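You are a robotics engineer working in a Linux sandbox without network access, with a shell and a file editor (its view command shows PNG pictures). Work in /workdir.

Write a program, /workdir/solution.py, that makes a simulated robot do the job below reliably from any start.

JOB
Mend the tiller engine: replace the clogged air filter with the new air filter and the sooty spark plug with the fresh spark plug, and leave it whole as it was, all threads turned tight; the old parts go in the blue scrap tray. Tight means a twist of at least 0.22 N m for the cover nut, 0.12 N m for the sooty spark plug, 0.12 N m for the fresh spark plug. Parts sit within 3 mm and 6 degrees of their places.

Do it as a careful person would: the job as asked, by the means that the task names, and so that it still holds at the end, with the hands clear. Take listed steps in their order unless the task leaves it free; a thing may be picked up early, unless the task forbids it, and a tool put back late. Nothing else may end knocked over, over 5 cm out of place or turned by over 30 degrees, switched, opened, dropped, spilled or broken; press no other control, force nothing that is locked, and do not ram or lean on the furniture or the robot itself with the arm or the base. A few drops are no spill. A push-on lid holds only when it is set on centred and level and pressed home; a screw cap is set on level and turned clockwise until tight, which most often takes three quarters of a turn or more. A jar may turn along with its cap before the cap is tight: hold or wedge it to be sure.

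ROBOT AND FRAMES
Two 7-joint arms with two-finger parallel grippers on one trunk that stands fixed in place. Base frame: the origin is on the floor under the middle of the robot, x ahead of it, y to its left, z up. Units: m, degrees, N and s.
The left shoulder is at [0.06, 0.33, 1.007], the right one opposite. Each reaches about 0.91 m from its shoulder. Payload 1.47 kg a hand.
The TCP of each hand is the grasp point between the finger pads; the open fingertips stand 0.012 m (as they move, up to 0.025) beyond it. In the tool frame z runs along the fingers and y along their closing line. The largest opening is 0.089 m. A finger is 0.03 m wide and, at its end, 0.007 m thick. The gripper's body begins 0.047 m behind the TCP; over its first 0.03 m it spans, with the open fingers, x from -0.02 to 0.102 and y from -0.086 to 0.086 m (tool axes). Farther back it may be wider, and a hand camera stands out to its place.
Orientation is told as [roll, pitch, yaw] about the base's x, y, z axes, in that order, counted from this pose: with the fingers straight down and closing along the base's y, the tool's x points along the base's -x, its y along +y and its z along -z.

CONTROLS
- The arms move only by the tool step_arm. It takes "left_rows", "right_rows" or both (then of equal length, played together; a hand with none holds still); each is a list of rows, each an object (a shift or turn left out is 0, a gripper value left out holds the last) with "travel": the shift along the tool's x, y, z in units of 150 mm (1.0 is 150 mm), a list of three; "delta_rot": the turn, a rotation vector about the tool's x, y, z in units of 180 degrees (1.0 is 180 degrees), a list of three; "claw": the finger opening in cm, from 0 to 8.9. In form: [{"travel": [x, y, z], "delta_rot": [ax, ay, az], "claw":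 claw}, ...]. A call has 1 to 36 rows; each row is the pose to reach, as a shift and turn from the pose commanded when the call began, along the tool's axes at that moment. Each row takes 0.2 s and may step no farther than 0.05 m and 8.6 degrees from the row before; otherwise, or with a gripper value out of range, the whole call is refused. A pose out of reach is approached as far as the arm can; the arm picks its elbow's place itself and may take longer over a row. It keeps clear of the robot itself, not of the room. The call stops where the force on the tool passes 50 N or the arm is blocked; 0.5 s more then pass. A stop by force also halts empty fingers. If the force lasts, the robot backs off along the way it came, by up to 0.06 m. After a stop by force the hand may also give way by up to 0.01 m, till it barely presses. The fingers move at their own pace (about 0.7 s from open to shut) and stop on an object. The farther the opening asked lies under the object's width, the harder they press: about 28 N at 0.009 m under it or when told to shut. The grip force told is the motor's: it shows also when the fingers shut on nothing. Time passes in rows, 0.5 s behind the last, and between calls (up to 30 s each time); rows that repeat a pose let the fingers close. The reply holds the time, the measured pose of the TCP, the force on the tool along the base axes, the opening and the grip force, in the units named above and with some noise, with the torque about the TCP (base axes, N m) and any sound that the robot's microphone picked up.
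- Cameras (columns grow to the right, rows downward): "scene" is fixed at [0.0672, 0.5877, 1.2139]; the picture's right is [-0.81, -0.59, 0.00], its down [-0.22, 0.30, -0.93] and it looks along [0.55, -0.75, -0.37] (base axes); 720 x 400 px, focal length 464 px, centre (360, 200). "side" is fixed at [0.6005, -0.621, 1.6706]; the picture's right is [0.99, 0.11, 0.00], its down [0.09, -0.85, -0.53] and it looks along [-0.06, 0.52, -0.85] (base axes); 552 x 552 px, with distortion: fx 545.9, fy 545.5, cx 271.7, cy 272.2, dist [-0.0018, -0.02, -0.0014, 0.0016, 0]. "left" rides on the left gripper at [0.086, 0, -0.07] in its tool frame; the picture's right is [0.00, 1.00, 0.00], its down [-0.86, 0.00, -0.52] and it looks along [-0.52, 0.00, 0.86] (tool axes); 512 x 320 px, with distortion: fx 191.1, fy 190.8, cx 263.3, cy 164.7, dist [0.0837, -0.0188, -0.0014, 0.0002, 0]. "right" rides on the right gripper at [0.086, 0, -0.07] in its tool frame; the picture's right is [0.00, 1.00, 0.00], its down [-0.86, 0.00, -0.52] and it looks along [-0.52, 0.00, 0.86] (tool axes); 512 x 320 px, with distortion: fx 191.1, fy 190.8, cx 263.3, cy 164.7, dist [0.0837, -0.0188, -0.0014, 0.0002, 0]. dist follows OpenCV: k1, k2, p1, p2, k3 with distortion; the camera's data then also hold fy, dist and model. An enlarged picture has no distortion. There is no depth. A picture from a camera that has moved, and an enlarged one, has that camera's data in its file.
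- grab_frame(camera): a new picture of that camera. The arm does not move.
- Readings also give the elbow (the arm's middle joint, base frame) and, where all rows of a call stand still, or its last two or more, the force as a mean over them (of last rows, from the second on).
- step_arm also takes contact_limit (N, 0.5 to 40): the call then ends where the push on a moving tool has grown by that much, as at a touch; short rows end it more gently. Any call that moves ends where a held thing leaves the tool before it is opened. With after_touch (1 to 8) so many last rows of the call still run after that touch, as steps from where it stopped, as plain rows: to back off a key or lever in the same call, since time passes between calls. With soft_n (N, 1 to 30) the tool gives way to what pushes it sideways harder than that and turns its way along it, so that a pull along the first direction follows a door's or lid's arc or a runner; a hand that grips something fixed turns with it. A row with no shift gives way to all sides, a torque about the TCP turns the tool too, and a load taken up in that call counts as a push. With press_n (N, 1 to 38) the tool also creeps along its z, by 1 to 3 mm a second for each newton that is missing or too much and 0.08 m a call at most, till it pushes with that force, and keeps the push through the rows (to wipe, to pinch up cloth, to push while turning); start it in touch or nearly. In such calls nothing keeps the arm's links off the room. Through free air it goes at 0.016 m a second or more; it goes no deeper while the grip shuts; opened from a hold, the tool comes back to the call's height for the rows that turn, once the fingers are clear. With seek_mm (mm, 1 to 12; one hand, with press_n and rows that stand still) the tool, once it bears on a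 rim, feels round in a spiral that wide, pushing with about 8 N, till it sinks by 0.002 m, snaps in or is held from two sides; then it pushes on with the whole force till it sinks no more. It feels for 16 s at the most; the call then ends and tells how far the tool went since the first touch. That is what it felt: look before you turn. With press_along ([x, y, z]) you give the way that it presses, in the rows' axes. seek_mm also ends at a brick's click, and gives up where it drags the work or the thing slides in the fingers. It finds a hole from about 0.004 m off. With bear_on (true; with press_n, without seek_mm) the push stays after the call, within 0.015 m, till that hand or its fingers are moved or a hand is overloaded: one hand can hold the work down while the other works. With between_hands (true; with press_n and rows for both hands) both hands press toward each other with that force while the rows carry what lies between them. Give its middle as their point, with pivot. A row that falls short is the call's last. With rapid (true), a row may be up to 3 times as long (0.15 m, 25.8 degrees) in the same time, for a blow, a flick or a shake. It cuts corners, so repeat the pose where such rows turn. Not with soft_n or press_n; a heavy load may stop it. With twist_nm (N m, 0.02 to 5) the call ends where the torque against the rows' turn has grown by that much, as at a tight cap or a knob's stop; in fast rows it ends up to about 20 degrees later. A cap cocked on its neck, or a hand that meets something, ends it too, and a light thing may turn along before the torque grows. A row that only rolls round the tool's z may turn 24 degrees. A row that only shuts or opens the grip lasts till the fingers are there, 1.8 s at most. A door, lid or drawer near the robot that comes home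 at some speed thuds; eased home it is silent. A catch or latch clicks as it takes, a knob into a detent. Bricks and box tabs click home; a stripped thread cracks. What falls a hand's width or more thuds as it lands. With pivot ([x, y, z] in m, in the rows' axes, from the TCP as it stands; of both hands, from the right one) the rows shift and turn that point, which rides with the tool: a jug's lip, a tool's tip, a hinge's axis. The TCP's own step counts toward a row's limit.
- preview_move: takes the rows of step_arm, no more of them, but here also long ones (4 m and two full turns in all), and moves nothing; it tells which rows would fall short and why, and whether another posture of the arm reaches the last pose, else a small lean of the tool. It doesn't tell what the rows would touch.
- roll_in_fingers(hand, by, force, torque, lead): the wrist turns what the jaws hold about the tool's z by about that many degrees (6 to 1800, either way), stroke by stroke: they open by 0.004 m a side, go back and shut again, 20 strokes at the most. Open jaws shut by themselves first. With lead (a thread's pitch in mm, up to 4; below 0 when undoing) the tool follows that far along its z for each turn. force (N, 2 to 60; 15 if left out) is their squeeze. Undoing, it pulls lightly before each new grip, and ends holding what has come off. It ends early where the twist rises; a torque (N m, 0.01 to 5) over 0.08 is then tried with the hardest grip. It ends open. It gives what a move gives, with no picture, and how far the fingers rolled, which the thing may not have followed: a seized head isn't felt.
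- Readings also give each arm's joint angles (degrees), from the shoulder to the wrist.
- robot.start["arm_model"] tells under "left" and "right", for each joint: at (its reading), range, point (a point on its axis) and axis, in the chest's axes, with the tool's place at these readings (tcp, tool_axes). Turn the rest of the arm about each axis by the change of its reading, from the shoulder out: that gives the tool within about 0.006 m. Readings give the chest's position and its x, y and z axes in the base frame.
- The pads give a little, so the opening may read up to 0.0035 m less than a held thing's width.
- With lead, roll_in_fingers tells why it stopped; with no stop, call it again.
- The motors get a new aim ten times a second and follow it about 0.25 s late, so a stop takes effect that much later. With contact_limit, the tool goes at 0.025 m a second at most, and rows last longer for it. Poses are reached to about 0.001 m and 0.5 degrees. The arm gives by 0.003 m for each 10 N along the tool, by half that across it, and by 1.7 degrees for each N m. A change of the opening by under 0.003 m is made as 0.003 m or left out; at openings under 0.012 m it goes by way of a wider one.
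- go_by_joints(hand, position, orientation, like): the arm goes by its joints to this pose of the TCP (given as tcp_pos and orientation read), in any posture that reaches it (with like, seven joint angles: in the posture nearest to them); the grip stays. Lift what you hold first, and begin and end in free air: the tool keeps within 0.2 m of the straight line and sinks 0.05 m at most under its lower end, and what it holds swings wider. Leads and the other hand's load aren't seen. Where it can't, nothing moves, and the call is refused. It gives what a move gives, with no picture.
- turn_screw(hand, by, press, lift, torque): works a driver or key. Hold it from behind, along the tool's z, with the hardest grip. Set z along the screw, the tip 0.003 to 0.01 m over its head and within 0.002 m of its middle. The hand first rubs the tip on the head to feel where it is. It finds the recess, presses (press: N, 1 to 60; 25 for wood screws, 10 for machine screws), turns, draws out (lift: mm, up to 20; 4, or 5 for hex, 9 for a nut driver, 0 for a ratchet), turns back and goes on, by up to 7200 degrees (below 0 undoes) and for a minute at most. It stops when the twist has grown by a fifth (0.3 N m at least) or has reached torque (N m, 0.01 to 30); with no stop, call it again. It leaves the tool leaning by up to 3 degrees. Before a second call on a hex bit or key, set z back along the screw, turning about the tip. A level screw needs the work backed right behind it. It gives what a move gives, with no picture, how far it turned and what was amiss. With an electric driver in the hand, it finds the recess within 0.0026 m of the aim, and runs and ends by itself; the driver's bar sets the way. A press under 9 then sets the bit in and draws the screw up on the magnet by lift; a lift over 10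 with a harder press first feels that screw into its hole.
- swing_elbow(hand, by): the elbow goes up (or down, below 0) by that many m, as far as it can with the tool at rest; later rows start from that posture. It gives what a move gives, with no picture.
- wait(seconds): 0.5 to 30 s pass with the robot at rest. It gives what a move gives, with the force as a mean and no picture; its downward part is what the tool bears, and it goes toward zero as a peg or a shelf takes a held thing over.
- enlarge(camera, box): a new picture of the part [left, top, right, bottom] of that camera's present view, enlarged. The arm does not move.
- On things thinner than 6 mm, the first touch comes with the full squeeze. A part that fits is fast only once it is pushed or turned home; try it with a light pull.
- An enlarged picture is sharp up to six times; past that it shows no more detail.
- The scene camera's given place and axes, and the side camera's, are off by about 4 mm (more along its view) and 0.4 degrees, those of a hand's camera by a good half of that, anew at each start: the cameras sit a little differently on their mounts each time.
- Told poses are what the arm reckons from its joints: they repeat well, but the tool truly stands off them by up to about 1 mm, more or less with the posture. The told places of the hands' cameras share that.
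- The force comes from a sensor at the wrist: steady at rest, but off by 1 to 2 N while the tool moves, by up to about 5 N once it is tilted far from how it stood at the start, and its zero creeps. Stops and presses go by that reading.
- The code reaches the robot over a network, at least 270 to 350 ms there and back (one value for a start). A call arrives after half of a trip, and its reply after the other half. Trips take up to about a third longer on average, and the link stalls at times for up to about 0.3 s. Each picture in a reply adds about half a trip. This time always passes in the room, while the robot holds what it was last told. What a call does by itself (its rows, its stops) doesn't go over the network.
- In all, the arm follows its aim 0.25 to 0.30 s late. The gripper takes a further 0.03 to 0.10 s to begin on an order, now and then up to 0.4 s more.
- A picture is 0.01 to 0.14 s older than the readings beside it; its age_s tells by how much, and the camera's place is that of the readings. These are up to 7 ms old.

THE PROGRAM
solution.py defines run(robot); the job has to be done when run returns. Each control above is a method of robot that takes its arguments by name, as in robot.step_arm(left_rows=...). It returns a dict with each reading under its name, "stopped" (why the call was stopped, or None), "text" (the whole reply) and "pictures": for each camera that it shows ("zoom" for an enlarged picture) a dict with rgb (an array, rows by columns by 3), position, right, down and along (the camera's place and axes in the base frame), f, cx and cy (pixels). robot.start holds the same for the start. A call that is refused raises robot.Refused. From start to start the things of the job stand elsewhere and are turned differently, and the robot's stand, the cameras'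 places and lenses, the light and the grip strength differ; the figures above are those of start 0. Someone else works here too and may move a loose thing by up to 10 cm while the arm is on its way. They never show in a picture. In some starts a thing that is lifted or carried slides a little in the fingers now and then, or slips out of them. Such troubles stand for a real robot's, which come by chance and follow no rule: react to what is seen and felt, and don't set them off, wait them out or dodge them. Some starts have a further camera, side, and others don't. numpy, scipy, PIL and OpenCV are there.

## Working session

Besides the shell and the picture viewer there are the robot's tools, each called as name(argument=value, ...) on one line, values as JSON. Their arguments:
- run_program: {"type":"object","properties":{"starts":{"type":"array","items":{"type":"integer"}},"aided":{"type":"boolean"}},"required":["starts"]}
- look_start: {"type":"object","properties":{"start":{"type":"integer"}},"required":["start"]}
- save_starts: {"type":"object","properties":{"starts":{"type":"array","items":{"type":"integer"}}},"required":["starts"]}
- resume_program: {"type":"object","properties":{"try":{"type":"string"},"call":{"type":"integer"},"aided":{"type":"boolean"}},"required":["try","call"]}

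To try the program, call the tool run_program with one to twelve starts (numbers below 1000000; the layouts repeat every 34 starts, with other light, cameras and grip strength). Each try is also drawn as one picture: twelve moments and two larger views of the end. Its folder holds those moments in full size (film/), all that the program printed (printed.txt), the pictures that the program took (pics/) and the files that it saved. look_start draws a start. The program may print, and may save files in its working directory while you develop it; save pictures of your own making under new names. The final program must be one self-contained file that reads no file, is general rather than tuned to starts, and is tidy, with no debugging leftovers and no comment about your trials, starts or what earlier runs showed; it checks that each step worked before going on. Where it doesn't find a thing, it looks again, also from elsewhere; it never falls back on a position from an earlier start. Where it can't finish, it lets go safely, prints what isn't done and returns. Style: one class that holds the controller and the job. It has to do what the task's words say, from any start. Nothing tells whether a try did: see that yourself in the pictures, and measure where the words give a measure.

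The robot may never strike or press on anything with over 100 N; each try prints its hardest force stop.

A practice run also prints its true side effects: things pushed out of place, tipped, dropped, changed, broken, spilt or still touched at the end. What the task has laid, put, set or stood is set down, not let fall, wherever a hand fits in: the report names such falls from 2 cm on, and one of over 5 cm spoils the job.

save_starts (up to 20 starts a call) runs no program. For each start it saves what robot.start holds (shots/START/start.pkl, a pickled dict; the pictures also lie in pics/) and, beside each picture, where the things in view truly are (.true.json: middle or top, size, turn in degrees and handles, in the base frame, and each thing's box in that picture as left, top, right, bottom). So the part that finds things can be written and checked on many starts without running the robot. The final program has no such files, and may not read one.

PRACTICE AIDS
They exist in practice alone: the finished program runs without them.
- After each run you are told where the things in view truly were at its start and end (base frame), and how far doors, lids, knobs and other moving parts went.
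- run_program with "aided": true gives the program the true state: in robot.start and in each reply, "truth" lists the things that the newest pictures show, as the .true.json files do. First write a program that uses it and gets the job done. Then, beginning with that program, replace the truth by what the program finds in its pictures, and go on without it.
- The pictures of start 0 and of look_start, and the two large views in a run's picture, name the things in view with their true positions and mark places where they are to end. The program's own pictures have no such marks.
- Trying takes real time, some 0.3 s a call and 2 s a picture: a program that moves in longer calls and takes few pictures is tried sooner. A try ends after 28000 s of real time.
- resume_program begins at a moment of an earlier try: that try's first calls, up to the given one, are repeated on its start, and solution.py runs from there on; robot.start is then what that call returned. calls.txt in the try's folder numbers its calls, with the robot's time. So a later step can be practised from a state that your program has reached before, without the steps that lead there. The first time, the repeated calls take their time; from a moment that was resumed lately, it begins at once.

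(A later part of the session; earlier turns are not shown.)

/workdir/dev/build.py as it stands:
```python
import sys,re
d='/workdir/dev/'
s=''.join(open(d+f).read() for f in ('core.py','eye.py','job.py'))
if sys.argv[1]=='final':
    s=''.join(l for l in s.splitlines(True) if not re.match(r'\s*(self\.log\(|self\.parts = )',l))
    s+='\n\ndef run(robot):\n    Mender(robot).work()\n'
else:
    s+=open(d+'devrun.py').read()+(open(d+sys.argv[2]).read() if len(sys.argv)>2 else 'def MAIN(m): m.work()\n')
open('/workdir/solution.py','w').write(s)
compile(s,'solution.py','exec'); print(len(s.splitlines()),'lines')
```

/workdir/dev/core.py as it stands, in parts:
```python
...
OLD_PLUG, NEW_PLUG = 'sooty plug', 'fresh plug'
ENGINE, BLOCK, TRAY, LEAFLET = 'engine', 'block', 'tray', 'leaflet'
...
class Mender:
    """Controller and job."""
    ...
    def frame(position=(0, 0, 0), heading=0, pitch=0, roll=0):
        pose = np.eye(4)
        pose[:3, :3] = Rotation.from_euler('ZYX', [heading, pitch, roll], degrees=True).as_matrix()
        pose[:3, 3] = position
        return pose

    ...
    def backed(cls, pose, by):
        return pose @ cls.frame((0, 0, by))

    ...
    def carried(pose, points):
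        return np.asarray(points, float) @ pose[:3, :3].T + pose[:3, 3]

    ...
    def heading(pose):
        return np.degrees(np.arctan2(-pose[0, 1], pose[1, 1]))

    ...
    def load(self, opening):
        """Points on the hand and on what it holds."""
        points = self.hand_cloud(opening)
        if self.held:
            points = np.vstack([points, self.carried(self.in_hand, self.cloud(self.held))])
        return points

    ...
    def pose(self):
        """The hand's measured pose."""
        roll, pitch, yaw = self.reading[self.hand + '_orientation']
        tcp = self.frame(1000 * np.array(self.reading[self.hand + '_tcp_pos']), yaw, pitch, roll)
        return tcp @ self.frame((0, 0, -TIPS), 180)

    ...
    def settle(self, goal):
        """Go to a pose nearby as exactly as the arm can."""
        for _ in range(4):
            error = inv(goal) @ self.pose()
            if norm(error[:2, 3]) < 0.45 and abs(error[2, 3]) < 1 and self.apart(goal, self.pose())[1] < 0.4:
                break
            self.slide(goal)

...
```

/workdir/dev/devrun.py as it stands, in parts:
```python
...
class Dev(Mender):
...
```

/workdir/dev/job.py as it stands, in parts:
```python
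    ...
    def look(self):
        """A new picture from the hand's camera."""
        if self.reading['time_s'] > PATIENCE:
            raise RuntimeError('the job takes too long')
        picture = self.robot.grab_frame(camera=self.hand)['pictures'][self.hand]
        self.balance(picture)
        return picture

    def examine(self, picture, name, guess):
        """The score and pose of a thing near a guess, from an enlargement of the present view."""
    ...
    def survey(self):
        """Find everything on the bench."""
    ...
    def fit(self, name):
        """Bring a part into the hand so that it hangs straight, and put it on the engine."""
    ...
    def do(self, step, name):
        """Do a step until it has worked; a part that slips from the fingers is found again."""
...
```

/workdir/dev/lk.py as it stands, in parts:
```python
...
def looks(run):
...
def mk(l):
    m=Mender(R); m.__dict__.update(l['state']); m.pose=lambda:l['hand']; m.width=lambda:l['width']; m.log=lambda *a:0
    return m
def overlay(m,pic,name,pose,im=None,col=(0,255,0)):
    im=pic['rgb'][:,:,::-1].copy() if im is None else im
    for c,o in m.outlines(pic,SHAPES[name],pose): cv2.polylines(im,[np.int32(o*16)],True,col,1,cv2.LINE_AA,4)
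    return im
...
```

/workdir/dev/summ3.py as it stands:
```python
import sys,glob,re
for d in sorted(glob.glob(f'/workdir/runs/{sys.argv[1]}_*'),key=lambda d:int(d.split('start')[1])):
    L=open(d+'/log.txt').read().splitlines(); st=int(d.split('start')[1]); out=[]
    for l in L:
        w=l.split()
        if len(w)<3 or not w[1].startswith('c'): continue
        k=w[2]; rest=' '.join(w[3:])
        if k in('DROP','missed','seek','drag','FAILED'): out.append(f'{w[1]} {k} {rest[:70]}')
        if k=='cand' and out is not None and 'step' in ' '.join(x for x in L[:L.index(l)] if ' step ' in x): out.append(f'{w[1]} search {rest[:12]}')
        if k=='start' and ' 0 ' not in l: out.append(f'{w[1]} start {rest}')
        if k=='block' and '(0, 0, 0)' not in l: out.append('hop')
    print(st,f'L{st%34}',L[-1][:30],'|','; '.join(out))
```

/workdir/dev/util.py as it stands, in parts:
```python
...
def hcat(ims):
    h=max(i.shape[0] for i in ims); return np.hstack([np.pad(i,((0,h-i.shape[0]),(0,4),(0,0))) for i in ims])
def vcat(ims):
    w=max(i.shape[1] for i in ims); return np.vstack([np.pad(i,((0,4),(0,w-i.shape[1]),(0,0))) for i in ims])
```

run_program(starts=[37,40,47,59,63,64,45,53,39,36,46,55], aided=true)

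```text
start 37: the program ran to its end; ended at 906 s after 521 calls; force stops 0; side effects: none; picture: runs/024_start37/film.png
truly, at the start (base frame, m): new air filter middle [0.73, -0.082, 0.764], turned 175.0 degrees; air cleaner cover middle [0.6, -0.032, 0.865], turned -90.0 degrees; fresh spark plug middle [0.59, -0.257, 0.749], turned 180.0 degrees; cover nut middle [0.6, -0.032, 0.909], turned -90.0 degrees; sooty spark plug middle [0.6, 0.088, 0.895], turned -90.0 degrees; blue scrap tray top [0.61, 0.32, 0.744], turned -90.0 degrees
truly, at the end (base frame, m): new air filter middle [0.601, -0.032, 0.856], turned -172.0 degrees; air cleaner cover middle [0.599, -0.033, 0.865], turned -93.0 degrees; fresh spark plug middle [0.6, 0.088, 0.895], turned -52.0 degrees; cover nut middle [0.6, -0.032, 0.909], turned -101.0 degrees; clogged air filter middle [0.65, 0.267, 0.768], turned -105.0 degrees; sooty spark plug middle [0.59, 0.317, 0.753], turned 123.0 degrees; blue scrap tray top [0.61, 0.32, 0.744], turned -90.0 degrees
The engine is mended.

start 40: the program ran to its end; ended at 855 s after 478 calls; force stops 0; side effects: none; picture: runs/024_start40/film.png
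truly, at the start (base frame, m): new air filter middle [0.738, -0.168, 0.764], turned 12.0 degrees; air cleaner cover middle [0.6, -0.132, 0.865], turned -90.0 degrees; fresh spark plug middle [0.549, -0.311, 0.749], turned 100.0 degrees; cover nut middle [0.6, -0.132, 0.909], turned -90.0 degrees; sooty spark plug middle [0.6, -0.012, 0.895], turned -90.0 degrees; blue scrap tray top [0.61, 0.22, 0.744], turned -90.0 degrees
truly, at the end (base frame, m): new air filter middle [0.601, -0.131, 0.856], turned 19.0 degrees; air cleaner cover middle [0.601, -0.132, 0.865], turned -85.0 degrees; fresh spark plug middle [0.6, -0.012, 0.895], turned -59.0 degrees; cover nut middle [0.6, -0.132, 0.909], turned -107.0 degrees; clogged air filter middle [0.645, 0.164, 0.768], turned -59.0 degrees; sooty spark plug middle [0.58, 0.199, 0.753], turned -60.0 degrees; blue scrap tray top [0.61, 0.22, 0.744], turned -90.0 degrees
The engine is mended.

start 47: the program ran to its end; ended at 883 s after 488 calls; force stops 0; side effects: none; picture: runs/024_start47/film.png
truly, at the start (base frame, m): new air filter middle [0.481, -0.059, 0.764], turned 71.0 degrees; air cleaner cover middle [0.6, -0.032, 0.865], turned -90.0 degrees; fresh spark plug middle [0.534, -0.211, 0.749], turned -109.0 degrees; cover nut middle [0.6, -0.032, 0.909], turned -90.0 degrees; sooty spark plug middle [0.6, 0.088, 0.895], turned -90.0 degrees; blue scrap tray top [0.61, 0.32, 0.744], turned -90.0 degrees
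truly, at the end (base frame, m): new air filter middle [0.601, -0.031, 0.856], turned 67.0 degrees; air cleaner cover middle [0.599, -0.032, 0.865], turned -91.0 degrees; fresh spark plug middle [0.6, 0.088, 0.895], turned -48.0 degrees; cover nut middle [0.6, -0.032, 0.909], turned -102.0 degrees; clogged air filter middle [0.628, 0.263, 0.768], turned -71.0 degrees; sooty spark plug middle [0.575, 0.303, 0.753], turned -85.0 degrees; blue scrap tray top [0.61, 0.32, 0.744], turned -90.0 degrees
The engine is mended.

start 59: the program ran to its end; ended at 895 s after 488 calls; force stops 0; side effects: none; picture: runs/024_start59/film.png
truly, at the start (base frame, m): new air filter middle [0.708, -0.34, 0.764], turned 107.0 degrees; air cleaner cover middle [0.6, -0.182, 0.865], turned -90.0 degrees; fresh spark plug middle [0.585, -0.294, 0.749], turned 12.0 degrees; cover nut middle [0.6, -0.182, 0.909], turned -90.0 degrees; sooty spark plug middle [0.6, -0.062, 0.895], turned -90.0 degrees; blue scrap tray top [0.61, 0.17, 0.744], turned -90.0 degrees; scrap tray middle [0.61, 0.17, 0.755], turned -90.0 degrees
truly, at the end (base frame, m): new air filter middle [0.601, -0.182, 0.856], turned 121.0 degrees; air cleaner cover middle [0.6, -0.182, 0.865], turned -90.0 degrees; fresh spark plug middle [0.6, -0.062, 0.895], turned -4.0 degrees; cover nut middle [0.6, -0.182, 0.909], turned -113.0 degrees; clogged air filter middle [0.573, 0.225, 0.768], turned -62.0 degrees; sooty spark plug middle [0.587, 0.158, 0.753], turned 151.0 degrees; blue scrap tray top [0.61, 0.17, 0.744], turned -90.0 degrees
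The engine is mended.

start 63: the program ran to its end; ended at 849 s after 497 calls; force stops 0; side effects: none; picture: runs/024_start63/film.png
truly, at the start (base frame, m): new air filter middle [0.504, -0.27, 0.764], turned -153.0 degrees; air cleaner cover middle [0.6, -0.032, 0.865], turned -90.0 degrees; fresh spark plug middle [0.576, -0.092, 0.749], turned 80.0 degrees; cover nut middle [0.6, -0.032, 0.909], turned -90.0 degrees; sooty spark plug middle [0.6, 0.088, 0.895], turned -90.0 degrees; blue scrap tray top [0.61, 0.32, 0.744], turned -90.0 degrees
truly, at the end (base frame, m): new air filter middle [0.6, -0.032, 0.856], turned -132.0 degrees; air cleaner cover middle [0.6, -0.032, 0.865], turned -91.0 degrees; fresh spark plug middle [0.6, 0.088, 0.895], turned -52.0 degrees; cover nut middle [0.6, -0.032, 0.909], turned -99.0 degrees; clogged air filter middle [0.648, 0.267, 0.768], turned -100.0 degrees; sooty spark plug middle [0.583, 0.297, 0.753], turned -53.0 degrees; blue scrap tray top [0.61, 0.32, 0.744], turned -90.0 degrees
The engine is mended.

start 64: the program ran to its end; ended at 929 s after 553 calls; force stops 0; side effects: none; picture: runs/024_start64/film.png
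truly, at the start (base frame, m): new air filter middle [0.648, 0.004, 0.764], turned 80.0 degrees; air cleaner cover middle [0.6, 0.168, 0.865], turned -90.0 degrees; fresh spark plug middle [0.685, 0.18, 0.749], turned -142.0 degrees; cover nut middle [0.6, 0.168, 0.909], turned -90.0 degrees; sooty spark plug middle [0.6, 0.288, 0.895], turned -90.0 degrees; blue scrap tray top [0.61, 0.52, 0.744], turned -90.0 degrees
truly, at the end (base frame, m): new air filter middle [0.601, 0.168, 0.856], turned 92.0 degrees; air cleaner cover middle [0.601, 0.168, 0.865], turned -75.0 degrees; fresh spark plug middle [0.6, 0.288, 0.895], turned -95.0 degrees; cover nut middle [0.6, 0.168, 0.909], turned 28.0 degrees; sooty spark plug middle [0.596, 0.498, 0.753], turned 149.0 degrees; blue scrap tray top [0.61, 0.52, 0.744], turned -90.0 degrees
The engine is mended.

start 45: the program ran to its end; ended at 906 s after 531 calls; force stops 0; side effects: none; picture: runs/024_start45/film.png
truly, at the start (base frame, m): new air filter middle [0.768, -0.177, 0.764], turned -127.0 degrees; air cleaner cover middle [0.6, -0.032, 0.865], turned -90.0 degrees; fresh spark plug middle [0.633, -0.223, 0.749], turned -137.0 degrees; cover nut middle [0.6, -0.032, 0.909], turned -90.0 degrees; sooty spark plug middle [0.6, 0.088, 0.895], turned -90.0 degrees; blue scrap tray top [0.61, 0.32, 0.744], turned -90.0 degrees
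truly, at the end (base frame, m): new air filter middle [0.6, -0.031, 0.856], turned -104.0 degrees; air cleaner cover middle [0.599, -0.032, 0.865], turned -92.0 degrees; fresh spark plug middle [0.6, 0.088, 0.895], turned -51.0 degrees; cover nut middle [0.6, -0.032, 0.909], turned -92.0 degrees; clogged air filter middle [0.65, 0.269, 0.768], turned -104.0 degrees; sooty spark plug middle [0.595, 0.309, 0.753], turned -83.0 degrees; blue scrap tray top [0.61, 0.32, 0.744], turned -90.0 degrees
The engine is mended.

start 53: the program ran to its end; ended at 920 s after 543 calls; force stops 0; side effects: none; picture: runs/024_start53/film.png
truly, at the start (base frame, m): new air filter middle [0.484, -0.171, 0.764], turned 123.0 degrees; air cleaner cover middle [0.6, -0.132, 0.865], turned -90.0 degrees; fresh spark plug middle [0.64, -0.223, 0.749], turned 138.0 degrees; cover nut middle [0.6, -0.132, 0.909], turned -90.0 degrees; sooty spark plug middle [0.6, -0.012, 0.895], turned -90.0 degrees; blue scrap tray top [0.61, 0.22, 0.744], turned -90.0 degrees
truly, at the end (base frame, m): new air filter middle [0.6, -0.132, 0.856], turned 123.0 degrees; air cleaner cover middle [0.599, -0.133, 0.865], turned -85.0 degrees; fresh spark plug middle [0.6, -0.012, 0.895], turned -59.0 degrees; cover nut middle [0.6, -0.132, 0.909], turned -93.0 degrees; clogged air filter middle [0.645, 0.164, 0.768], turned -56.0 degrees; sooty spark plug middle [0.587, 0.214, 0.753], turned 118.0 degrees; blue scrap tray top [0.61, 0.22, 0.744], turned -90.0 degrees
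The engine is mended.

start 39: the program ran to its end; ended at 431 s after 274 calls; force stops 0; side effects: none; picture: runs/024_start39/film.png
truly, at the start (base frame, m): new air filter middle [0.569, -0.28, 0.764], turned -43.0 degrees; air cleaner cover middle [0.7, -0.232, 0.865], turned -90.0 degrees; fresh spark plug middle [0.711, -0.316, 0.749], turned -14.0 degrees; cover nut middle [0.7, -0.232, 0.909], turned -90.0 degrees; sooty spark plug middle [0.7, -0.112, 0.895], turned -90.0 degrees; blue scrap tray top [0.71, 0.12, 0.744], turned -90.0 degrees
truly, at the end (base frame, m): new air filter middle [0.7, -0.232, 0.856], turned -40.0 degrees; air cleaner cover middle [0.747, -0.322, 0.778], turned -42.0 degrees; fresh spark plug middle [0.712, -0.315, 0.749], turned 10.0 degrees; cover nut middle [0.578, -0.485, 0.75], turned -20.0 degrees; clogged air filter middle [0.725, 0.063, 0.768], turned -57.0 degrees; sooty spark plug middle [0.7, -0.112, 0.895], turned -90.0 degrees; blue scrap tray top [0.71, 0.12, 0.744], turned -90.0 degrees
Stopped: the cover could not be gripped.
Not done: fit the cover.
Not done: fit the cover nut.
Not done: scrap the sooty plug.
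Not done: fit the fresh plug.

start 36: the program ran to its end; ended at 797 s after 498 calls; force stops 0; side effects: none; picture: runs/024_start36/film.png
truly, at the start (base frame, m): new air filter middle [0.735, -0.227, 0.764], turned 100.0 degrees; air cleaner cover middle [0.6, -0.132, 0.865], turned -90.0 degrees; fresh spark plug middle [0.706, -0.149, 0.749], turned -75.0 degrees; cover nut middle [0.6, -0.132, 0.909], turned -90.0 degrees; sooty spark plug middle [0.6, -0.012, 0.895], turned -90.0 degrees; blue scrap tray top [0.61, 0.22, 0.744], turned -90.0 degrees
truly, at the end (base frame, m): new air filter middle [0.601, -0.132, 0.856], turned 112.0 degrees; air cleaner cover middle [0.601, -0.132, 0.865], turned -85.0 degrees; fresh spark plug middle [0.597, -0.402, 0.749], turned 82.0 degrees; cover nut middle [0.6, -0.132, 0.909], turned -139.0 degrees; clogged air filter middle [0.643, 0.167, 0.768], turned -60.0 degrees; sooty spark plug middle [0.571, 0.207, 0.753], turned 153.0 degrees; blue scrap tray top [0.61, 0.22, 0.744], turned -90.0 degrees
Stopped: the plug does not go into the block.
Not done: fit the fresh plug.

start 46: the program ran to its end; ended at 943 s after 538 calls; force stops 0; side effects: none; picture: runs/024_start46/film.png
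truly, at the start (base frame, m): new air filter middle [0.622, -0.331, 0.764], turned -66.0 degrees; air cleaner cover middle [0.6, -0.082, 0.865], turned -90.0 degrees; fresh spark plug middle [0.473, -0.07, 0.749], turned -168.0 degrees; cover nut middle [0.6, -0.082, 0.909], turned -90.0 degrees; sooty spark plug middle [0.6, 0.038, 0.895], turned -90.0 degrees; blue scrap tray top [0.61, 0.27, 0.744], turned -90.0 degrees
truly, at the end (base frame, m): new air filter middle [0.601, -0.082, 0.856], turned -41.0 degrees; air cleaner cover middle [0.6, -0.082, 0.865], turned -80.0 degrees; fresh spark plug middle [0.6, 0.038, 0.895], turned 4.0 degrees; cover nut middle [0.6, -0.082, 0.909], turned -106.0 degrees; clogged air filter middle [0.575, 0.322, 0.768], turned -58.0 degrees; sooty spark plug middle [0.588, 0.253, 0.753], turned 153.0 degrees; blue scrap tray top [0.61, 0.27, 0.744], turned -90.0 degrees
The engine is mended.

start 55: the program ran to its end; ended at 337 s after 217 calls; force stops 0; side effects: none; picture: runs/024_start55/film.png
truly, at the start (base frame, m): new air filter middle [0.757, -0.249, 0.764], turned 121.0 degrees; air cleaner cover middle [0.6, -0.132, 0.865], turned -90.0 degrees; fresh spark plug middle [0.486, -0.098, 0.749], turned -7.0 degrees; cover nut middle [0.6, -0.132, 0.909], turned -90.0 degrees; sooty spark plug middle [0.6, -0.012, 0.895], turned -90.0 degrees; blue scrap tray top [0.61, 0.22, 0.744], turned -90.0 degrees
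truly, at the end (base frame, m): new air filter middle [0.76, -0.471, 0.768], turned -160.0 degrees; air cleaner cover middle [0.471, -0.381, 0.773], turned -112.0 degrees; fresh spark plug middle [0.486, -0.098, 0.749], turned -7.0 degrees; cover nut middle [0.591, -0.402, 0.75], turned 170.0 degrees; clogged air filter middle [0.644, 0.168, 0.768], turned -58.0 degrees; sooty spark plug middle [0.6, -0.012, 0.895], turned -90.0 degrees; blue scrap tray top [0.61, 0.22, 0.744], turned -90.0 degrees
Stopped: the new filter is nowhere to be seen.
Not done: fit the new filter.
Not done: fit the cover.
Not done: fit the cover nut.
Not done: scrap the sooty plug.
Not done: fit the fresh plug.
```

```bash
cd /workdir; python dev/summ3.py 024 | cut -c1-420; echo; grep -A22 'step 4' runs/024_start39/log.txt | cut -c1-130; echo; grep -A7 'step 3' runs/024_start55/log.txt | cut -c1-130; echo;  grep -A16 'step 7' runs/024_start36/log.txt | cut -c1-130
```

```text
36 L2 797 c498 END | c131 DROP cover nut [ 594.07 -372.49 940.23]; c135 search cover nut [0; c191 seek new filter 0.0; hop; hop; hop; hop; hop; hop; hop; hop; hop; hop; hop; hop; hop; hop; hop; hop; c491 FAILED the plug does not go into the block Traceback (most recent call last):
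37 L3 906 c521 END | c229 seek cover -0.5; hop; hop; hop; hop; hop
39 L5 430 c274 END | c167 DROP cover [ 697.64 -501.79 840.2 ]; c171 search cover [1.44,; c178 search cover [1.43,; c185 search cover [1.17,; c189 search cover [1.39,; c194 search cover [1.76,; c201 search cover [2.01,; c249 missed cover False 59.8 [ 0.95 0.67 16.6 ]; c256 missed cover False 59.8 [ 0.81 0.56 16.2 ]; c264 missed cover False 59.8 [ 0.06 0.23 16.4 ]; c271 missed cover False 59.8 [ 1.17 0.37 15.6 ]; c272 
40 L6 855 c478 END | c383 drag [ 38.89 -38.89 0. ] (np.True_, 0, np.float64(225.1843273748195)) 64.2
45 L11 905 c531 END | hop; hop; hop; hop; hop
46 L12 943 c538 END | c394 DROP fresh plug [ 480.79 -105.46 866.84]; c398 search fresh plug [; hop; hop; hop; hop; hop
47 L13 883 c488 END | c405 drag [-27.5 -47.63 0. ] (np.True_, 0, np.float64(259.0354210471185)) 64.6
53 L19 920 c543 END | hop; hop; hop; hop; hop
55 L21 337 c217 END | c185 DROP new filter [ 616.08 -147.15 943. ]; c189 search new filter [; c194 search new filter [; c199 search new filter [; c205 search new filter [; c208 search new filter [; c211 search new filter [; c215 FAILED the new filter is nowhere to be seen , in work
59 L25 894 c488 END | c194 seek new filter -0.29; c395 drag [ 53.13 -14.24 0. ] (np.True_, 0, np.float64(140.79358410875332)) 64.8
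63 L29 849 c497 END | c403 drag [ 47.63 -27.5 0. ] (np.True_, 0, np.float64(184.6534527748601)) 64.7
64 L30 929 c553 END | hop; hop; hop; hop

392 c242 step 4 cover
396 c246   see cover 1.38 at [ 756. -329.  774.] h 0 shift 7.9 err [-9.3  8.1] yaw -41.0
402 c249 missed cover False 59.8 [ 0.95  0.67 16.6 ]
405 c254   see cover 1.32 at [ 758. -329.  774.] h 0 shift 1.6 err [-10.9   7.8] yaw -41.0
410 c256 missed cover False 59.8 [ 0.81  0.56 16.2 ]
412 c261   see cover 1.35 at [ 757. -329.  774.] h 0 shift 1.1 err [-10.1   8.5] yaw -41.0
418 c264 missed cover False 59.8 [ 0.06  0.23 16.4 ]
421 c269   see cover 1.4 at [ 757. -329.  774.] h 0 shift 0.4 err [-10.5   8.5] yaw -41.0
426 c271 missed cover False 59.8 [ 1.17  0.37 15.6 ]
427 c272 FAILED the cover could not be gripped Traceback (most recent call last):
  File "solution.py", line 1252, in work
    self.do(*steps[0])
    ~~~~~~~^^^^^^^^^^^
  File "solution.py", line 1306, in do
    s.log('step', s.nstep, name); super().do(step, name)
                                  ~~~~~~~~~~^^^^^^^^^^^^
  File "solution.py", line 1224, in do
    if step(name):
       ~~~~^^^^^^
  File "solution.py", line 1202, in fit
    self.remove(name) if self.on_seat(name) else self.take(name)
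                                                 ~~~~~~~~~^^^^^^
  File "solution.py", line 527, in take

288 c175 step 3 new filter
294 c179   see new filter 2.08 at [ 756. -250.  764.] h 0 shift 2.5 err [0.8 1.2] yaw 121.0
306 c185 DROP new filter [ 616.08 -147.15  943.  ]
310 c189  cand new filter [0.95, 0.51, 0.31, 0.31]
310 c190   see new filter 0.36 at [ 761. -478.  764.] h 0 shift 2.6 err [-1.2  6.6] yaw -160.0
310 c191   see new filter 0.17 at [ 746. -437.  764.] h 0 shift 1.6 err [ 14.1 -33.9] yaw -160.0
314 c194  cand new filter [0.49, 0.4, 0.27, 0.25]
314 c195   see new filter 0.05 at [ 764. -474.  764.] h 0 shift 6.1 err [-3.7  3.2] yaw -160.0

618 c370 step 7 fresh plug
625 c374   see block 2.37 at [ 548. -270.  752.] h 0 shift 0.4
631 c378   see fresh plug 1.01 at [ 706. -149.  749.] h 105 shift 0.5 err [-0.  -0.3] yaw -75.0
664 c397   see fresh plug 1.19 at [ 592. -396.  750.] h -8 shift 1.1 err [ 0.8 -0.7] yaw 172.0
683 c409 level [ -13.   33.  -11.  126.   89.   86. -159.] [0.254, -0.3869, 1.226]
690 c415 block (0, 0, 0) -1.58
695 c419 block (np.float64(2.5), np.float64(0.0), 0) -0.58
699 c422 block (np.float64(1.2500000000000002), np.float64(2.1650635094610964), 0) -1.38
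704 c426 block (np.float64(-1.2499999999999996), np.float64(2.165063509461097), 0) -1.48
712 c433 block (np.float64(-2.5), np.float64(3.061616997868383e-16), 0) -1.79
717 c437 block (np.float64(-1.250000000000001), np.float64(-2.165063509461096), 0) -1.75
722 c441 block (np.float64(1.2500000000000002), np.float64(-2.1650635094610964), 0) -1.72
730 c448 block (np.float64(5.0), np.float64(0.0), 0) -1.8
738 c455 block (np.float64(4.045084971874737), np.float64(2.938926261462366), 0) -1.56
744 c459 block (np.float64(1.5450849718747373), np.float64(4.755282581475767), 0) -1.56
748 c463 block (np.float64(-1.5450849718747368), np.float64(4.755282581475768), 0) -1.53
757 c470 block (np.float64(-4.045084971874736), np.float64(2.9389262614623664), 0) -1.46
```

```bash
cd /workdir/runs; sed -n 181,186p 024_start55/calls.txt | cut -c1-200; echo; sed -n 163,168p 024_start39/calls.txt | cut -c1-200; echo; sed -n 128,132p 024_start36/calls.txt | cut -c1-200; echo; sed -n 391,395p 024_start46/calls.txt | cut -c1-200; grep -A3 DROP 024_start36/log.txt 024_start46/log.txt -h | cut -c1-120;  grep -B3 -A26 DROP 024_start39/log.txt | cut -c1-100 | grep -v ' 0\.[0-9]* at'; cd ../dev; python - <<'EOF'
from lk import *
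ims=[]
for r,cs in (('024_start55',[190,195]),('024_start39',[172,202,246]),('024_start36',[136])):
    L=looks(r)
    for c in cs:
        l=min(L,key=lambda l:abs(l['call']-c)); ims.append(cv2.resize(overlay(mk(l),load(l['file']),l['name'],l['pose']),(340,212),interpolation=cv2.INTER_AREA))
cv2.imwrite('m1.png',vcat([hcat(ims[:3]),hcat(ims[3:])]))
EOF
```

```text
181 297.3 s step_arm
182 299.9 s step_arm
183 302.0 s step_arm
184 302.6 s preview_move
185 305.9 s step_arm
186 307.1 s step_arm

163 287.4 s step_arm
164 289.4 s step_arm
165 291.8 s step_arm
166 292.5 s preview_move
167 295.8 s step_arm
168 297.0 s step_arm

128 202.2 s step_arm
129 204.5 s step_arm
130 205.1 s preview_move
131 210.5 s step_arm
132 211.9 s step_arm

391 689.4 s step_arm
392 690.9 s step_arm
393 691.9 s preview_move
394 693.7 s step_arm
395 695.0 s step_arm
210 c131 DROP cover nut [ 594.07 -372.49  940.23]
214 c135  cand cover nut [0.72, 0.13, 0.13, 0.09]
214 c136   see cover nut 2.14 at [ 592. -354.  750.] h 154 shift 1.8 err [1.6 0.1] yaw 155.0
214 c136 step 1 cover
--
694 c394 DROP fresh plug [ 480.79 -105.46  866.84]
698 c398  cand fresh plug [0.65, 0.63, 0.53, 0.29]
698 c399   see fresh plug 1.15 at [429. -68. 750.] h -34 shift 10.5 err [0.5 1.3] yaw 133.0
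698 c400   see fresh plug 1.15 at [429. -68. 750.] h -35 shift 16.4 err [0.8 1.4] yaw 133.0
276 c156   see cover nut 1.97 at [ 579. -484.  750.] h -20 shift 1.9 err [-1.2 -0.7] yaw -20.0
276 c156 step 1 cover
281 c160   see cover 2.06 at [ 702. -232.  866.] h 92 shift 0.8 err [-1.6 -0.3] yaw -90.0
296 c167 DROP cover [ 697.64 -501.79  840.2 ]
299 c171  cand cover [1.44, 1.34, 0.94, 0.69]
299 c172   see cover 1.08 at [ 758. -320.  774.] h 0 shift 9.9 err [-10.8  -1.4] yaw -41.0
299 c173   see cover 1.09 at [ 755. -314.  774.] h 0 shift 17.8 err [-8.2 -6.6] yaw -41.0
299 c174   see cover 1.03 at [ 466. -352.  774.] h 0 shift 17.8 err [280.6  30.7] yaw -41.0
299 c175   see cover 1.09 at [ 755. -314.  774.] h 0 shift 43.2 err [-7.9 -7.4] yaw -41.0
305 c178  cand cover [1.43, 1.1, 0.97, 0.71]
305 c179   see cover 1.15 at [ 753. -316.  774.] h 0 shift 18.3 err [-6.4 -4.9] yaw -41.0
305 c180   see cover 1.13 at [ 753. -316.  774.] h 0 shift 8.8 err [-6.3 -5. ] yaw -41.0
305 c181   see cover 1.09 at [ 446. -435.  774.] h 0 shift 26.0 err [300.5 113.7] yaw -41.0
305 c182   see cover 1.01 at [ 465. -443.  774.] h 0 shift 45.9 err [281.7 122. ] yaw -41.0
310 c185  cand cover [1.17, 0.4, 0.32, 0.29]
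315 c189  cand cover [1.39, 0.57, 0.34, 0.21]
319 c194  cand cover [1.76, 1.21, 0.71, 0.51]
319 c195   see cover 1.21 at [ 757. -324.  774.] h 0 shift 1.5 err [-9.6  2.7] yaw -41.0
319 c196   see cover 1.2 at [ 756. -325.  774.] h 0 shift 27.8 err [-9.3  3.9] yaw -41.0
319 c197   see cover 1.08 at [ 467. -162.  774.] h 0 shift 30.9 err [ 279.9 -159.4] yaw -41.0
319 c198   see cover 1.07 at [ 468. -180.  774.] h 0 shift 37.3 err [ 279.4 -141. ] yaw -41.0
326 c201  cand cover [2.01, 0.79, 0.6, 0.37]
326 c202   see cover 1.3 at [ 766. -326.  774.] h 0 shift 4.7 err [-18.6   4.6] yaw -41.0
326 c203   see cover 1.3 at [ 764. -328.  774.] h 0 shift 32.1 err [-17.2   7.3] yaw -41.0
326 c204 step 2 clogged filter
331 c208   see clogged filter 1.58 at [ 701. -231.  856.] h 92 shift 1.4 err [-1.2 -1. ] yaw -90.0
```

View /workdir/dev/m1.png

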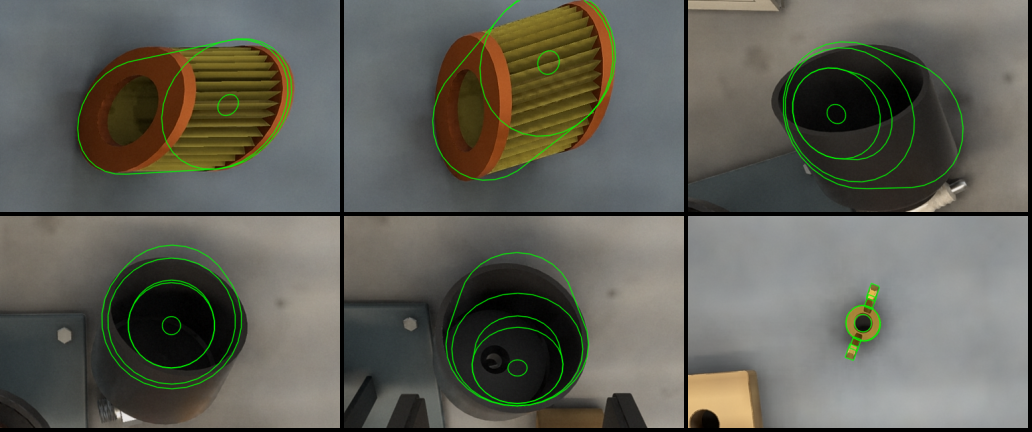

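```bash
cd /workdir/dev; cat > m_block.py <<'EOF'
def MAIN(m):
    m.survey()
    old = Dev.log
    def log(s, *a):
        if a[0] == 'level':
            s.settle(s.pose()); pic = s.look(); P = s.pose() @ s.in_hand
            Mender.examine(s, pic, NEW_PLUG, P)
            t = s.robot.truth['fresh spark plug']; T = s.backed(s.frame(np.array(t['centre']) * 1000, t['yaw'], 0, t['tilt']), -32.25)
            stud = np.array(s.robot.truth['cover nut']['centre']) * 1000
            Rh = s.pose()[:3, :3]; b = stud + (-50, -138, 0) - s.places[BLOCK][:3, 3]; b[2] = 0
            old(s, 'LEVEL centre', Rh.T @ (np.array(t['centre']) * 1000 - s.carried(P, (0, 0, 32.25))), 'tip', Rh.T @ (T - P)[:3, 3], 'block', Rh.T @ b, 'tilt', t['tilt'], 'h', round(s.heading(s.pose())), 'inhand', s.in_hand[:3, 3])
        elif a[0] == 'block': old(s, 'hop', s.pose()[:3, :3].T @ np.array(a[1]), a[2])
        else: old(s, *a)
    Dev.log = log
    m.screw_in = lambda: m.log('would screw')
    try: m.do(lambda n: m.fit(n) or True, NEW_PLUG)
    except KeyError: pass
    print('ok')
EOF
python build.py dev m_block.py
```

```text
1332 lines
```

run_program(starts=[36,37,45,53,64,38], aided=true)

```text
start 36: the program ran to its end; ended at 67 s after 40 calls; force stops 0; side effects: none; picture: runs/025_start36/film.png
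truly, at the start (base frame, m): new air filter middle [0.735, -0.227, 0.764], turned 100.0 degrees; air cleaner cover middle [0.6, -0.132, 0.865], turned -90.0 degrees; fresh spark plug middle [0.706, -0.149, 0.749], turned -75.0 degrees; cover nut middle [0.6, -0.132, 0.909], turned -90.0 degrees; sooty spark plug middle [0.6, -0.012, 0.895], turned -90.0 degrees; blue scrap tray top [0.61, 0.22, 0.744], turned -90.0 degrees
truly, at the end (base frame, m): new air filter middle [0.735, -0.227, 0.764], turned 100.0 degrees; air cleaner cover middle [0.6, -0.132, 0.865], turned -90.0 degrees; fresh spark plug middle [0.706, -0.149, 0.749], turned -75.0 degrees; cover nut middle [0.6, -0.132, 0.909], turned -90.0 degrees; sooty spark plug middle [0.6, -0.012, 0.895], turned -90.0 degrees; blue scrap tray top [0.61, 0.22, 0.744], turned -90.0 degrees
CRASH AttributeError("Can't get local object 'MAIN.<locals>.<lambda>'")

start 37: the program ran to its end; ended at 69 s after 37 calls; force stops 0; side effects: none; picture: runs/025_start37/film.png
truly, at the start (base frame, m): new air filter middle [0.73, -0.082, 0.764], turned 175.0 degrees; air cleaner cover middle [0.6, -0.032, 0.865], turned -90.0 degrees; fresh spark plug middle [0.59, -0.257, 0.749], turned 180.0 degrees; cover nut middle [0.6, -0.032, 0.909], turned -90.0 degrees; sooty spark plug middle [0.6, 0.088, 0.895], turned -90.0 degrees; blue scrap tray top [0.61, 0.32, 0.744], turned -90.0 degrees
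truly, at the end (base frame, m): new air filter middle [0.73, -0.082, 0.764], turned 175.0 degrees; air cleaner cover middle [0.6, -0.032, 0.865], turned -90.0 degrees; fresh spark plug middle [0.59, -0.257, 0.749], turned 180.0 degrees; cover nut middle [0.6, -0.032, 0.909], turned -90.0 degrees; sooty spark plug middle [0.6, 0.088, 0.895], turned -90.0 degrees; blue scrap tray top [0.61, 0.32, 0.744], turned -90.0 degrees
CRASH AttributeError("Can't get local object 'MAIN.<locals>.<lambda>'")

start 45: the program ran to its end; ended at 73 s after 44 calls; force stops 0; side effects: none; picture: runs/025_start45/film.png
truly, at the start (base frame, m): new air filter middle [0.768, -0.177, 0.764], turned -127.0 degrees; air cleaner cover middle [0.6, -0.032, 0.865], turned -90.0 degrees; fresh spark plug middle [0.633, -0.223, 0.749], turned -137.0 degrees; cover nut middle [0.6, -0.032, 0.909], turned -90.0 degrees; sooty spark plug middle [0.6, 0.088, 0.895], turned -90.0 degrees; blue scrap tray top [0.61, 0.32, 0.744], turned -90.0 degrees
truly, at the end (base frame, m): new air filter middle [0.768, -0.177, 0.764], turned -127.0 degrees; air cleaner cover middle [0.6, -0.032, 0.865], turned -90.0 degrees; fresh spark plug middle [0.633, -0.223, 0.749], turned -137.0 degrees; cover nut middle [0.6, -0.032, 0.909], turned -90.0 degrees; sooty spark plug middle [0.6, 0.088, 0.895], turned -90.0 degrees; blue scrap tray top [0.61, 0.32, 0.744], turned -90.0 degrees
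CRASH AttributeError("Can't get local object 'MAIN.<locals>.<lambda>'")

start 53: the program ran to its end; ended at 76 s after 47 calls; force stops 0; side effects: none; picture: runs/025_start53/film.png
truly, at the start (base frame, m): new air filter middle [0.484, -0.171, 0.764], turned 123.0 degrees; air cleaner cover middle [0.6, -0.132, 0.865], turned -90.0 degrees; fresh spark plug middle [0.64, -0.223, 0.749], turned 138.0 degrees; cover nut middle [0.6, -0.132, 0.909], turned -90.0 degrees; sooty spark plug middle [0.6, -0.012, 0.895], turned -90.0 degrees; blue scrap tray top [0.61, 0.22, 0.744], turned -90.0 degrees
truly, at the end (base frame, m): new air filter middle [0.484, -0.171, 0.764], turned 123.0 degrees; air cleaner cover middle [0.6, -0.132, 0.865], turned -90.0 degrees; fresh spark plug middle [0.64, -0.223, 0.749], turned 138.0 degrees; cover nut middle [0.6, -0.132, 0.909], turned -90.0 degrees; sooty spark plug middle [0.6, -0.012, 0.895], turned -90.0 degrees; blue scrap tray top [0.61, 0.22, 0.744], turned -90.0 degrees
CRASH AttributeError("Can't get local object 'MAIN.<locals>.<lambda>'")

start 64: the program ran to its end; ended at 75 s after 47 calls; force stops 0; side effects: none; picture: runs/025_start64/film.png
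truly, at the start (base frame, m): new air filter middle [0.648, 0.004, 0.764], turned 80.0 degrees; air cleaner cover middle [0.6, 0.168, 0.865], turned -90.0 degrees; fresh spark plug middle [0.685, 0.18, 0.749], turned -142.0 degrees; cover nut middle [0.6, 0.168, 0.909], turned -90.0 degrees; sooty spark plug middle [0.6, 0.288, 0.895], turned -90.0 degrees; blue scrap tray top [0.61, 0.52, 0.744], turned -90.0 degrees
truly, at the end (base frame, m): new air filter middle [0.648, 0.004, 0.764], turned 80.0 degrees; air cleaner cover middle [0.6, 0.168, 0.865], turned -90.0 degrees; fresh spark plug middle [0.685, 0.18, 0.749], turned -142.0 degrees; cover nut middle [0.6, 0.168, 0.909], turned -90.0 degrees; sooty spark plug middle [0.6, 0.288, 0.895], turned -90.0 degrees; blue scrap tray top [0.61, 0.52, 0.744], turned -90.0 degrees
CRASH AttributeError("Can't get local object 'MAIN.<locals>.<lambda>'")

start 38: the program ran to its end; ended at 71 s after 39 calls; force stops 0; side effects: none; picture: runs/025_start38/film.png
truly, at the start (base frame, m): new air filter middle [0.74, -0.059, 0.764], turned 98.0 degrees; air cleaner cover middle [0.6, -0.032, 0.865], turned -90.0 degrees; fresh spark plug middle [0.709, -0.237, 0.749], turned -163.0 degrees; cover nut middle [0.6, -0.032, 0.909], turned -90.0 degrees; sooty spark plug middle [0.6, 0.088, 0.895], turned -90.0 degrees; blue scrap tray top [0.61, 0.32, 0.744], turned -90.0 degrees
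truly, at the end (base frame, m): new air filter middle [0.74, -0.059, 0.764], turned 98.0 degrees; air cleaner cover middle [0.6, -0.032, 0.865], turned -90.0 degrees; fresh spark plug middle [0.709, -0.237, 0.749], turned -163.0 degrees; cover nut middle [0.6, -0.032, 0.909], turned -90.0 degrees; sooty spark plug middle [0.6, 0.088, 0.895], turned -90.0 degrees; blue scrap tray top [0.61, 0.32, 0.744], turned -90.0 degrees
CRASH AttributeError("Can't get local object 'MAIN.<locals>.<lambda>'")
```

```bash
cd /workdir/dev; sed -i "s/    m.screw_in = lambda: m.log('would screw')/    Dev.screw_in = lambda s: s.log('would screw')/" m_block.py; python build.py dev m_block.py
```

```text
1332 lines
```

run_program(starts=[36,37,45,53,64], aided=true)

```text
start 36: the program ran to its end; ended at 257 s after 208 calls; force stops 0; side effects: te plug is still touched; picture: runs/026_start36/film.png
truly, at the start (base frame, m): new air filter middle [0.735, -0.227, 0.764], turned 100.0 degrees; air cleaner cover middle [0.6, -0.132, 0.865], turned -90.0 degrees; fresh spark plug middle [0.706, -0.149, 0.749], turned -75.0 degrees; cover nut middle [0.6, -0.132, 0.909], turned -90.0 degrees; sooty spark plug middle [0.6, -0.012, 0.895], turned -90.0 degrees; blue scrap tray top [0.61, 0.22, 0.744], turned -90.0 degrees
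truly, at the end (base frame, m): new air filter middle [0.735, -0.227, 0.764], turned 100.0 degrees; air cleaner cover middle [0.6, -0.132, 0.865], turned -90.0 degrees; fresh spark plug middle [0.549, -0.27, 0.787], turned 154.0 degrees; cover nut middle [0.6, -0.132, 0.909], turned -90.0 degrees; sooty spark plug middle [0.6, -0.012, 0.895], turned -90.0 degrees; blue scrap tray top [0.61, 0.22, 0.744], turned -90.0 degrees
ok

start 37: the program ran to its end; ended at 158 s after 105 calls; force stops 0; side effects: te plug is still touched; picture: runs/026_start37/film.png
truly, at the start (base frame, m): new air filter middle [0.73, -0.082, 0.764], turned 175.0 degrees; air cleaner cover middle [0.6, -0.032, 0.865], turned -90.0 degrees; fresh spark plug middle [0.59, -0.257, 0.749], turned 180.0 degrees; cover nut middle [0.6, -0.032, 0.909], turned -90.0 degrees; sooty spark plug middle [0.6, 0.088, 0.895], turned -90.0 degrees; blue scrap tray top [0.61, 0.32, 0.744], turned -90.0 degrees
truly, at the end (base frame, m): new air filter middle [0.73, -0.082, 0.764], turned 175.0 degrees; air cleaner cover middle [0.6, -0.032, 0.865], turned -90.0 degrees; fresh spark plug middle [0.549, -0.17, 0.787], turned 168.0 degrees; cover nut middle [0.6, -0.032, 0.909], turned -90.0 degrees; sooty spark plug middle [0.6, 0.088, 0.895], turned -90.0 degrees; blue scrap tray top [0.61, 0.32, 0.744], turned -90.0 degrees
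ok

start 45: the program ran to its end; ended at 164 s after 110 calls; force stops 0; side effects: te plug is still touched; picture: runs/026_start45/film.png
truly, at the start (base frame, m): new air filter middle [0.768, -0.177, 0.764], turned -127.0 degrees; air cleaner cover middle [0.6, -0.032, 0.865], turned -90.0 degrees; fresh spark plug middle [0.633, -0.223, 0.749], turned -137.0 degrees; cover nut middle [0.6, -0.032, 0.909], turned -90.0 degrees; sooty spark plug middle [0.6, 0.088, 0.895], turned -90.0 degrees; blue scrap tray top [0.61, 0.32, 0.744], turned -90.0 degrees
truly, at the end (base frame, m): new air filter middle [0.768, -0.177, 0.764], turned -127.0 degrees; air cleaner cover middle [0.6, -0.032, 0.865], turned -90.0 degrees; fresh spark plug middle [0.549, -0.17, 0.787], turned 168.0 degrees; cover nut middle [0.6, -0.032, 0.909], turned -90.0 degrees; sooty spark plug middle [0.6, 0.088, 0.895], turned -90.0 degrees; blue scrap tray top [0.61, 0.32, 0.744], turned -90.0 degrees; leaflet middle [0.828, 0.187, 0.873], turned -92.0 degrees
ok

start 53: the program ran to its end; ended at 175 s after 115 calls; force stops 0; side effects: te plug is still touched; picture: runs/026_start53/film.png
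truly, at the start (base frame, m): new air filter middle [0.484, -0.171, 0.764], turned 123.0 degrees; air cleaner cover middle [0.6, -0.132, 0.865], turned -90.0 degrees; fresh spark plug middle [0.64, -0.223, 0.749], turned 138.0 degrees; cover nut middle [0.6, -0.132, 0.909], turned -90.0 degrees; sooty spark plug middle [0.6, -0.012, 0.895], turned -90.0 degrees; blue scrap tray top [0.61, 0.22, 0.744], turned -90.0 degrees
truly, at the end (base frame, m): new air filter middle [0.484, -0.171, 0.764], turned 123.0 degrees; air cleaner cover middle [0.6, -0.132, 0.865], turned -90.0 degrees; fresh spark plug middle [0.549, -0.27, 0.787], turned 158.0 degrees; cover nut middle [0.6, -0.132, 0.909], turned -90.0 degrees; sooty spark plug middle [0.6, -0.012, 0.895], turned -90.0 degrees; blue scrap tray top [0.61, 0.22, 0.744], turned -90.0 degrees; leaflet middle [0.91, -0.12, 0.873], turned -70.0 degrees
ok

start 64: the program ran to its end; ended at 167 s after 107 calls; force stops 0; side effects: te plug is still touched; picture: runs/026_start64/film.png
truly, at the start (base frame, m): new air filter middle [0.648, 0.004, 0.764], turned 80.0 degrees; air cleaner cover middle [0.6, 0.168, 0.865], turned -90.0 degrees; fresh spark plug middle [0.685, 0.18, 0.749], turned -142.0 degrees; cover nut middle [0.6, 0.168, 0.909], turned -90.0 degrees; sooty spark plug middle [0.6, 0.288, 0.895], turned -90.0 degrees; blue scrap tray top [0.61, 0.52, 0.744], turned -90.0 degrees
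truly, at the end (base frame, m): new air filter middle [0.648, 0.004, 0.764], turned 80.0 degrees; air cleaner cover middle [0.6, 0.168, 0.865], turned -90.0 degrees; fresh spark plug middle [0.55, 0.03, 0.787], turned 119.0 degrees; cover nut middle [0.6, 0.168, 0.909], turned -90.0 degrees; sooty spark plug middle [0.6, 0.288, 0.895], turned -90.0 degrees; blue scrap tray top [0.61, 0.52, 0.744], turned -90.0 degrees; leaflet middle [0.946, 0.172, 0.873], turned -78.0 degrees
ok
```

```bash
cd /workdir; for d in runs/026*; do echo $d; grep -h 'LEVEL\| hop \|see block\|see fresh' $d/log.txt | tail -n +3 | grep -v 'hop.* -[0-9.]*$' | cut -d' ' -f3- | tr -s ' ' | cut -c1-170; done
```

```text
runs/026_start36
 see block 2.39 at [ 548. -270. 752.] h 0 shift 0.3
 see fresh plug 1.05 at [ 706. -149. 749.] h 105 shift 0.8 err [ 0.4 -0.1] yaw -75.0
 see fresh plug 0.97 at [ 592. -399. 750.] h -8 shift 2.0 err [0.9 1.6] yaw 172.0
 see fresh plug 0.95 at [ 592. -397. 750.] h -7 shift 0.8 err [0.7 1. ] yaw 173.0
 see fresh plug 0.99 at [ 592. -396. 750.] h -8 shift 0.8 err [1.6 1.3] yaw 172.0
 see fresh plug 1.25 at [ 593. -396. 750.] h -8 shift 0.5 err [1.5 0.7] yaw 172.0
LEVEL centre [ 0.06 -0.01 -2.28] tip [ 0.06 -0.05 -2.28] block [ 0.19 -1.38 -1.11] tilt 0 h 67 inhand [-43.61 -0. -5.04]
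hop [-0.26 -2. 1.48] 8.86
 see fresh plug 0.8 at [ 549. -271. 787.] h 154 shift 0.8 err [ 1. -0.2] yaw 155.0
runs/026_start37
 see block 2.44 at [ 551. -170. 752.] h 0 shift 0.4
 see fresh plug 1.26 at [ 591. -257. 750.] h 0 shift 1.1 err [-0.7 -0. ] yaw 180.0
LEVEL centre [ 0.02 1.81 -1.18] tip [-0.06 1.79 -0.68] block [-0.06 0.69 0.31] tilt 1 h 78 inhand [-42.48 0. -5.6 ]
hop [0. 0. 0.] 0.73
hop [-0.42 0.77 2.34] 9.43
 see fresh plug 0.52 at [ 550. -170. 787.] h 168 shift 0.4 err [-1.5 0.1] yaw 168.0
runs/026_start45
 see fresh plug 0.03 at [494. 291. 750.] h -2 shift 9.5 err [ 139. -513.5] yaw -137.0
 see fresh plug 0.18 at [535. 307. 750.] h -1 shift 2.0 err [ 97.9 -530.1] yaw -137.0
 see fresh plug 0.14 at [643. -40. 750.] h 16 shift 11.2 err [ -10.4 -183.4] yaw -137.0
 see block 2.4 at [ 550. -169. 752.] h 0 shift 1.4
 see fresh plug 1.21 at [ 634. -223. 750.] h 43 shift 1.8 err [-1.3 -0.3] yaw -137.0
LEVEL centre [ 0.83 0.14 -0.27] tip [0.73 0.36 0.34] block [-0.14 -0.21 0.8 ] tilt 1 h 78 inhand [-42.8 -0. -5.44]
hop [0. 0. 0.] 1.97
hop [ 0.1 -2.45 -0.5 ] 0.37
hop [ 0.4 -0.78 -2.34] 0.57
hop [ 0.31 1.66 -1.84] 0.3
hop [-0.1 2.45 0.51] 0.57
hop [-0.4 0.78 2.34] 9.66
 see fresh plug 0.89 at [ 550. -169. 787.] h 168 shift 0.5 err [-1. -1.4] yaw 168.0
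runs/026_start53
 see fresh plug 0.09 at [ 423. -612. 750.] h 138 shift 18.0 err [216.7 388.6] yaw 138.0
 see fresh plug 0.23 at [535. 243. 750.] h 0 shift 32.5 err [ 104.6 -466. ] yaw 138.0
 see fresh plug 0.12 at [392. 264. 750.] h 16 shift 21.0 err [ 248.3 -487.3] yaw 138.0
 see block 2.35 at [ 550. -270. 752.] h 0 shift 1.5
 see fresh plug 1.13 at [ 639. -225. 750.] h -41 shift 0.5 err [1.3 2.5] yaw 138.0
 see fresh plug 1.19 at [ 601. -404. 751.] h -98 shift 1.6 err [-1.4 0.7] yaw 82.0
LEVEL centre [-2.27 0.74 -1.51] tip [-2.38 0.72 -0.89] block [ 0.09 -0.14 -0.54] tilt 1 h 67 inhand [-43.24 0. -4.41]
hop [-0.43 0.31 2.44] 8.14
 see fresh plug 0.51 at [ 550. -271. 787.] h 159 shift 0.3 err [-0.9 0.7] yaw 157.0
runs/026_start64
 see fresh plug 0.95 at [684. 179. 750.] h 38 shift 2.1 err [1.2 0.8] yaw -142.0
 see fresh plug 0.28 at [ 411. -319. 750.] h 4 shift 32.0 err [273.6 498.6] yaw -142.0
 see fresh plug 0.27 at [539. 593. 750.] h -2 shift 71.3 err [ 145.9 -412.6] yaw -142.0
 see block 2.24 at [550. 29. 752.] h 0 shift 0.7
 see fresh plug 0.95 at [685. 180. 750.] h 38 shift 1.4 err [-0.2 0.4] yaw -142.0
 see fresh plug 1.1 at [479. -81. 751.] h -46 shift 1.3 err [-0.3 0.5] yaw 135.0
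LEVEL centre [-1.55 0.97 -2.04] tip [-1.65 1.18 -1.42] block [ 0.07 0.47 -0.39] tilt 1 h 28 inhand [-43.91 -0. -5.58]
hop [0. 0. 0.] 7.83
 see fresh plug 0.58 at [551. 30. 788.] h 119 shift 0.9 err [-0.7 1.3] yaw 119.0
```

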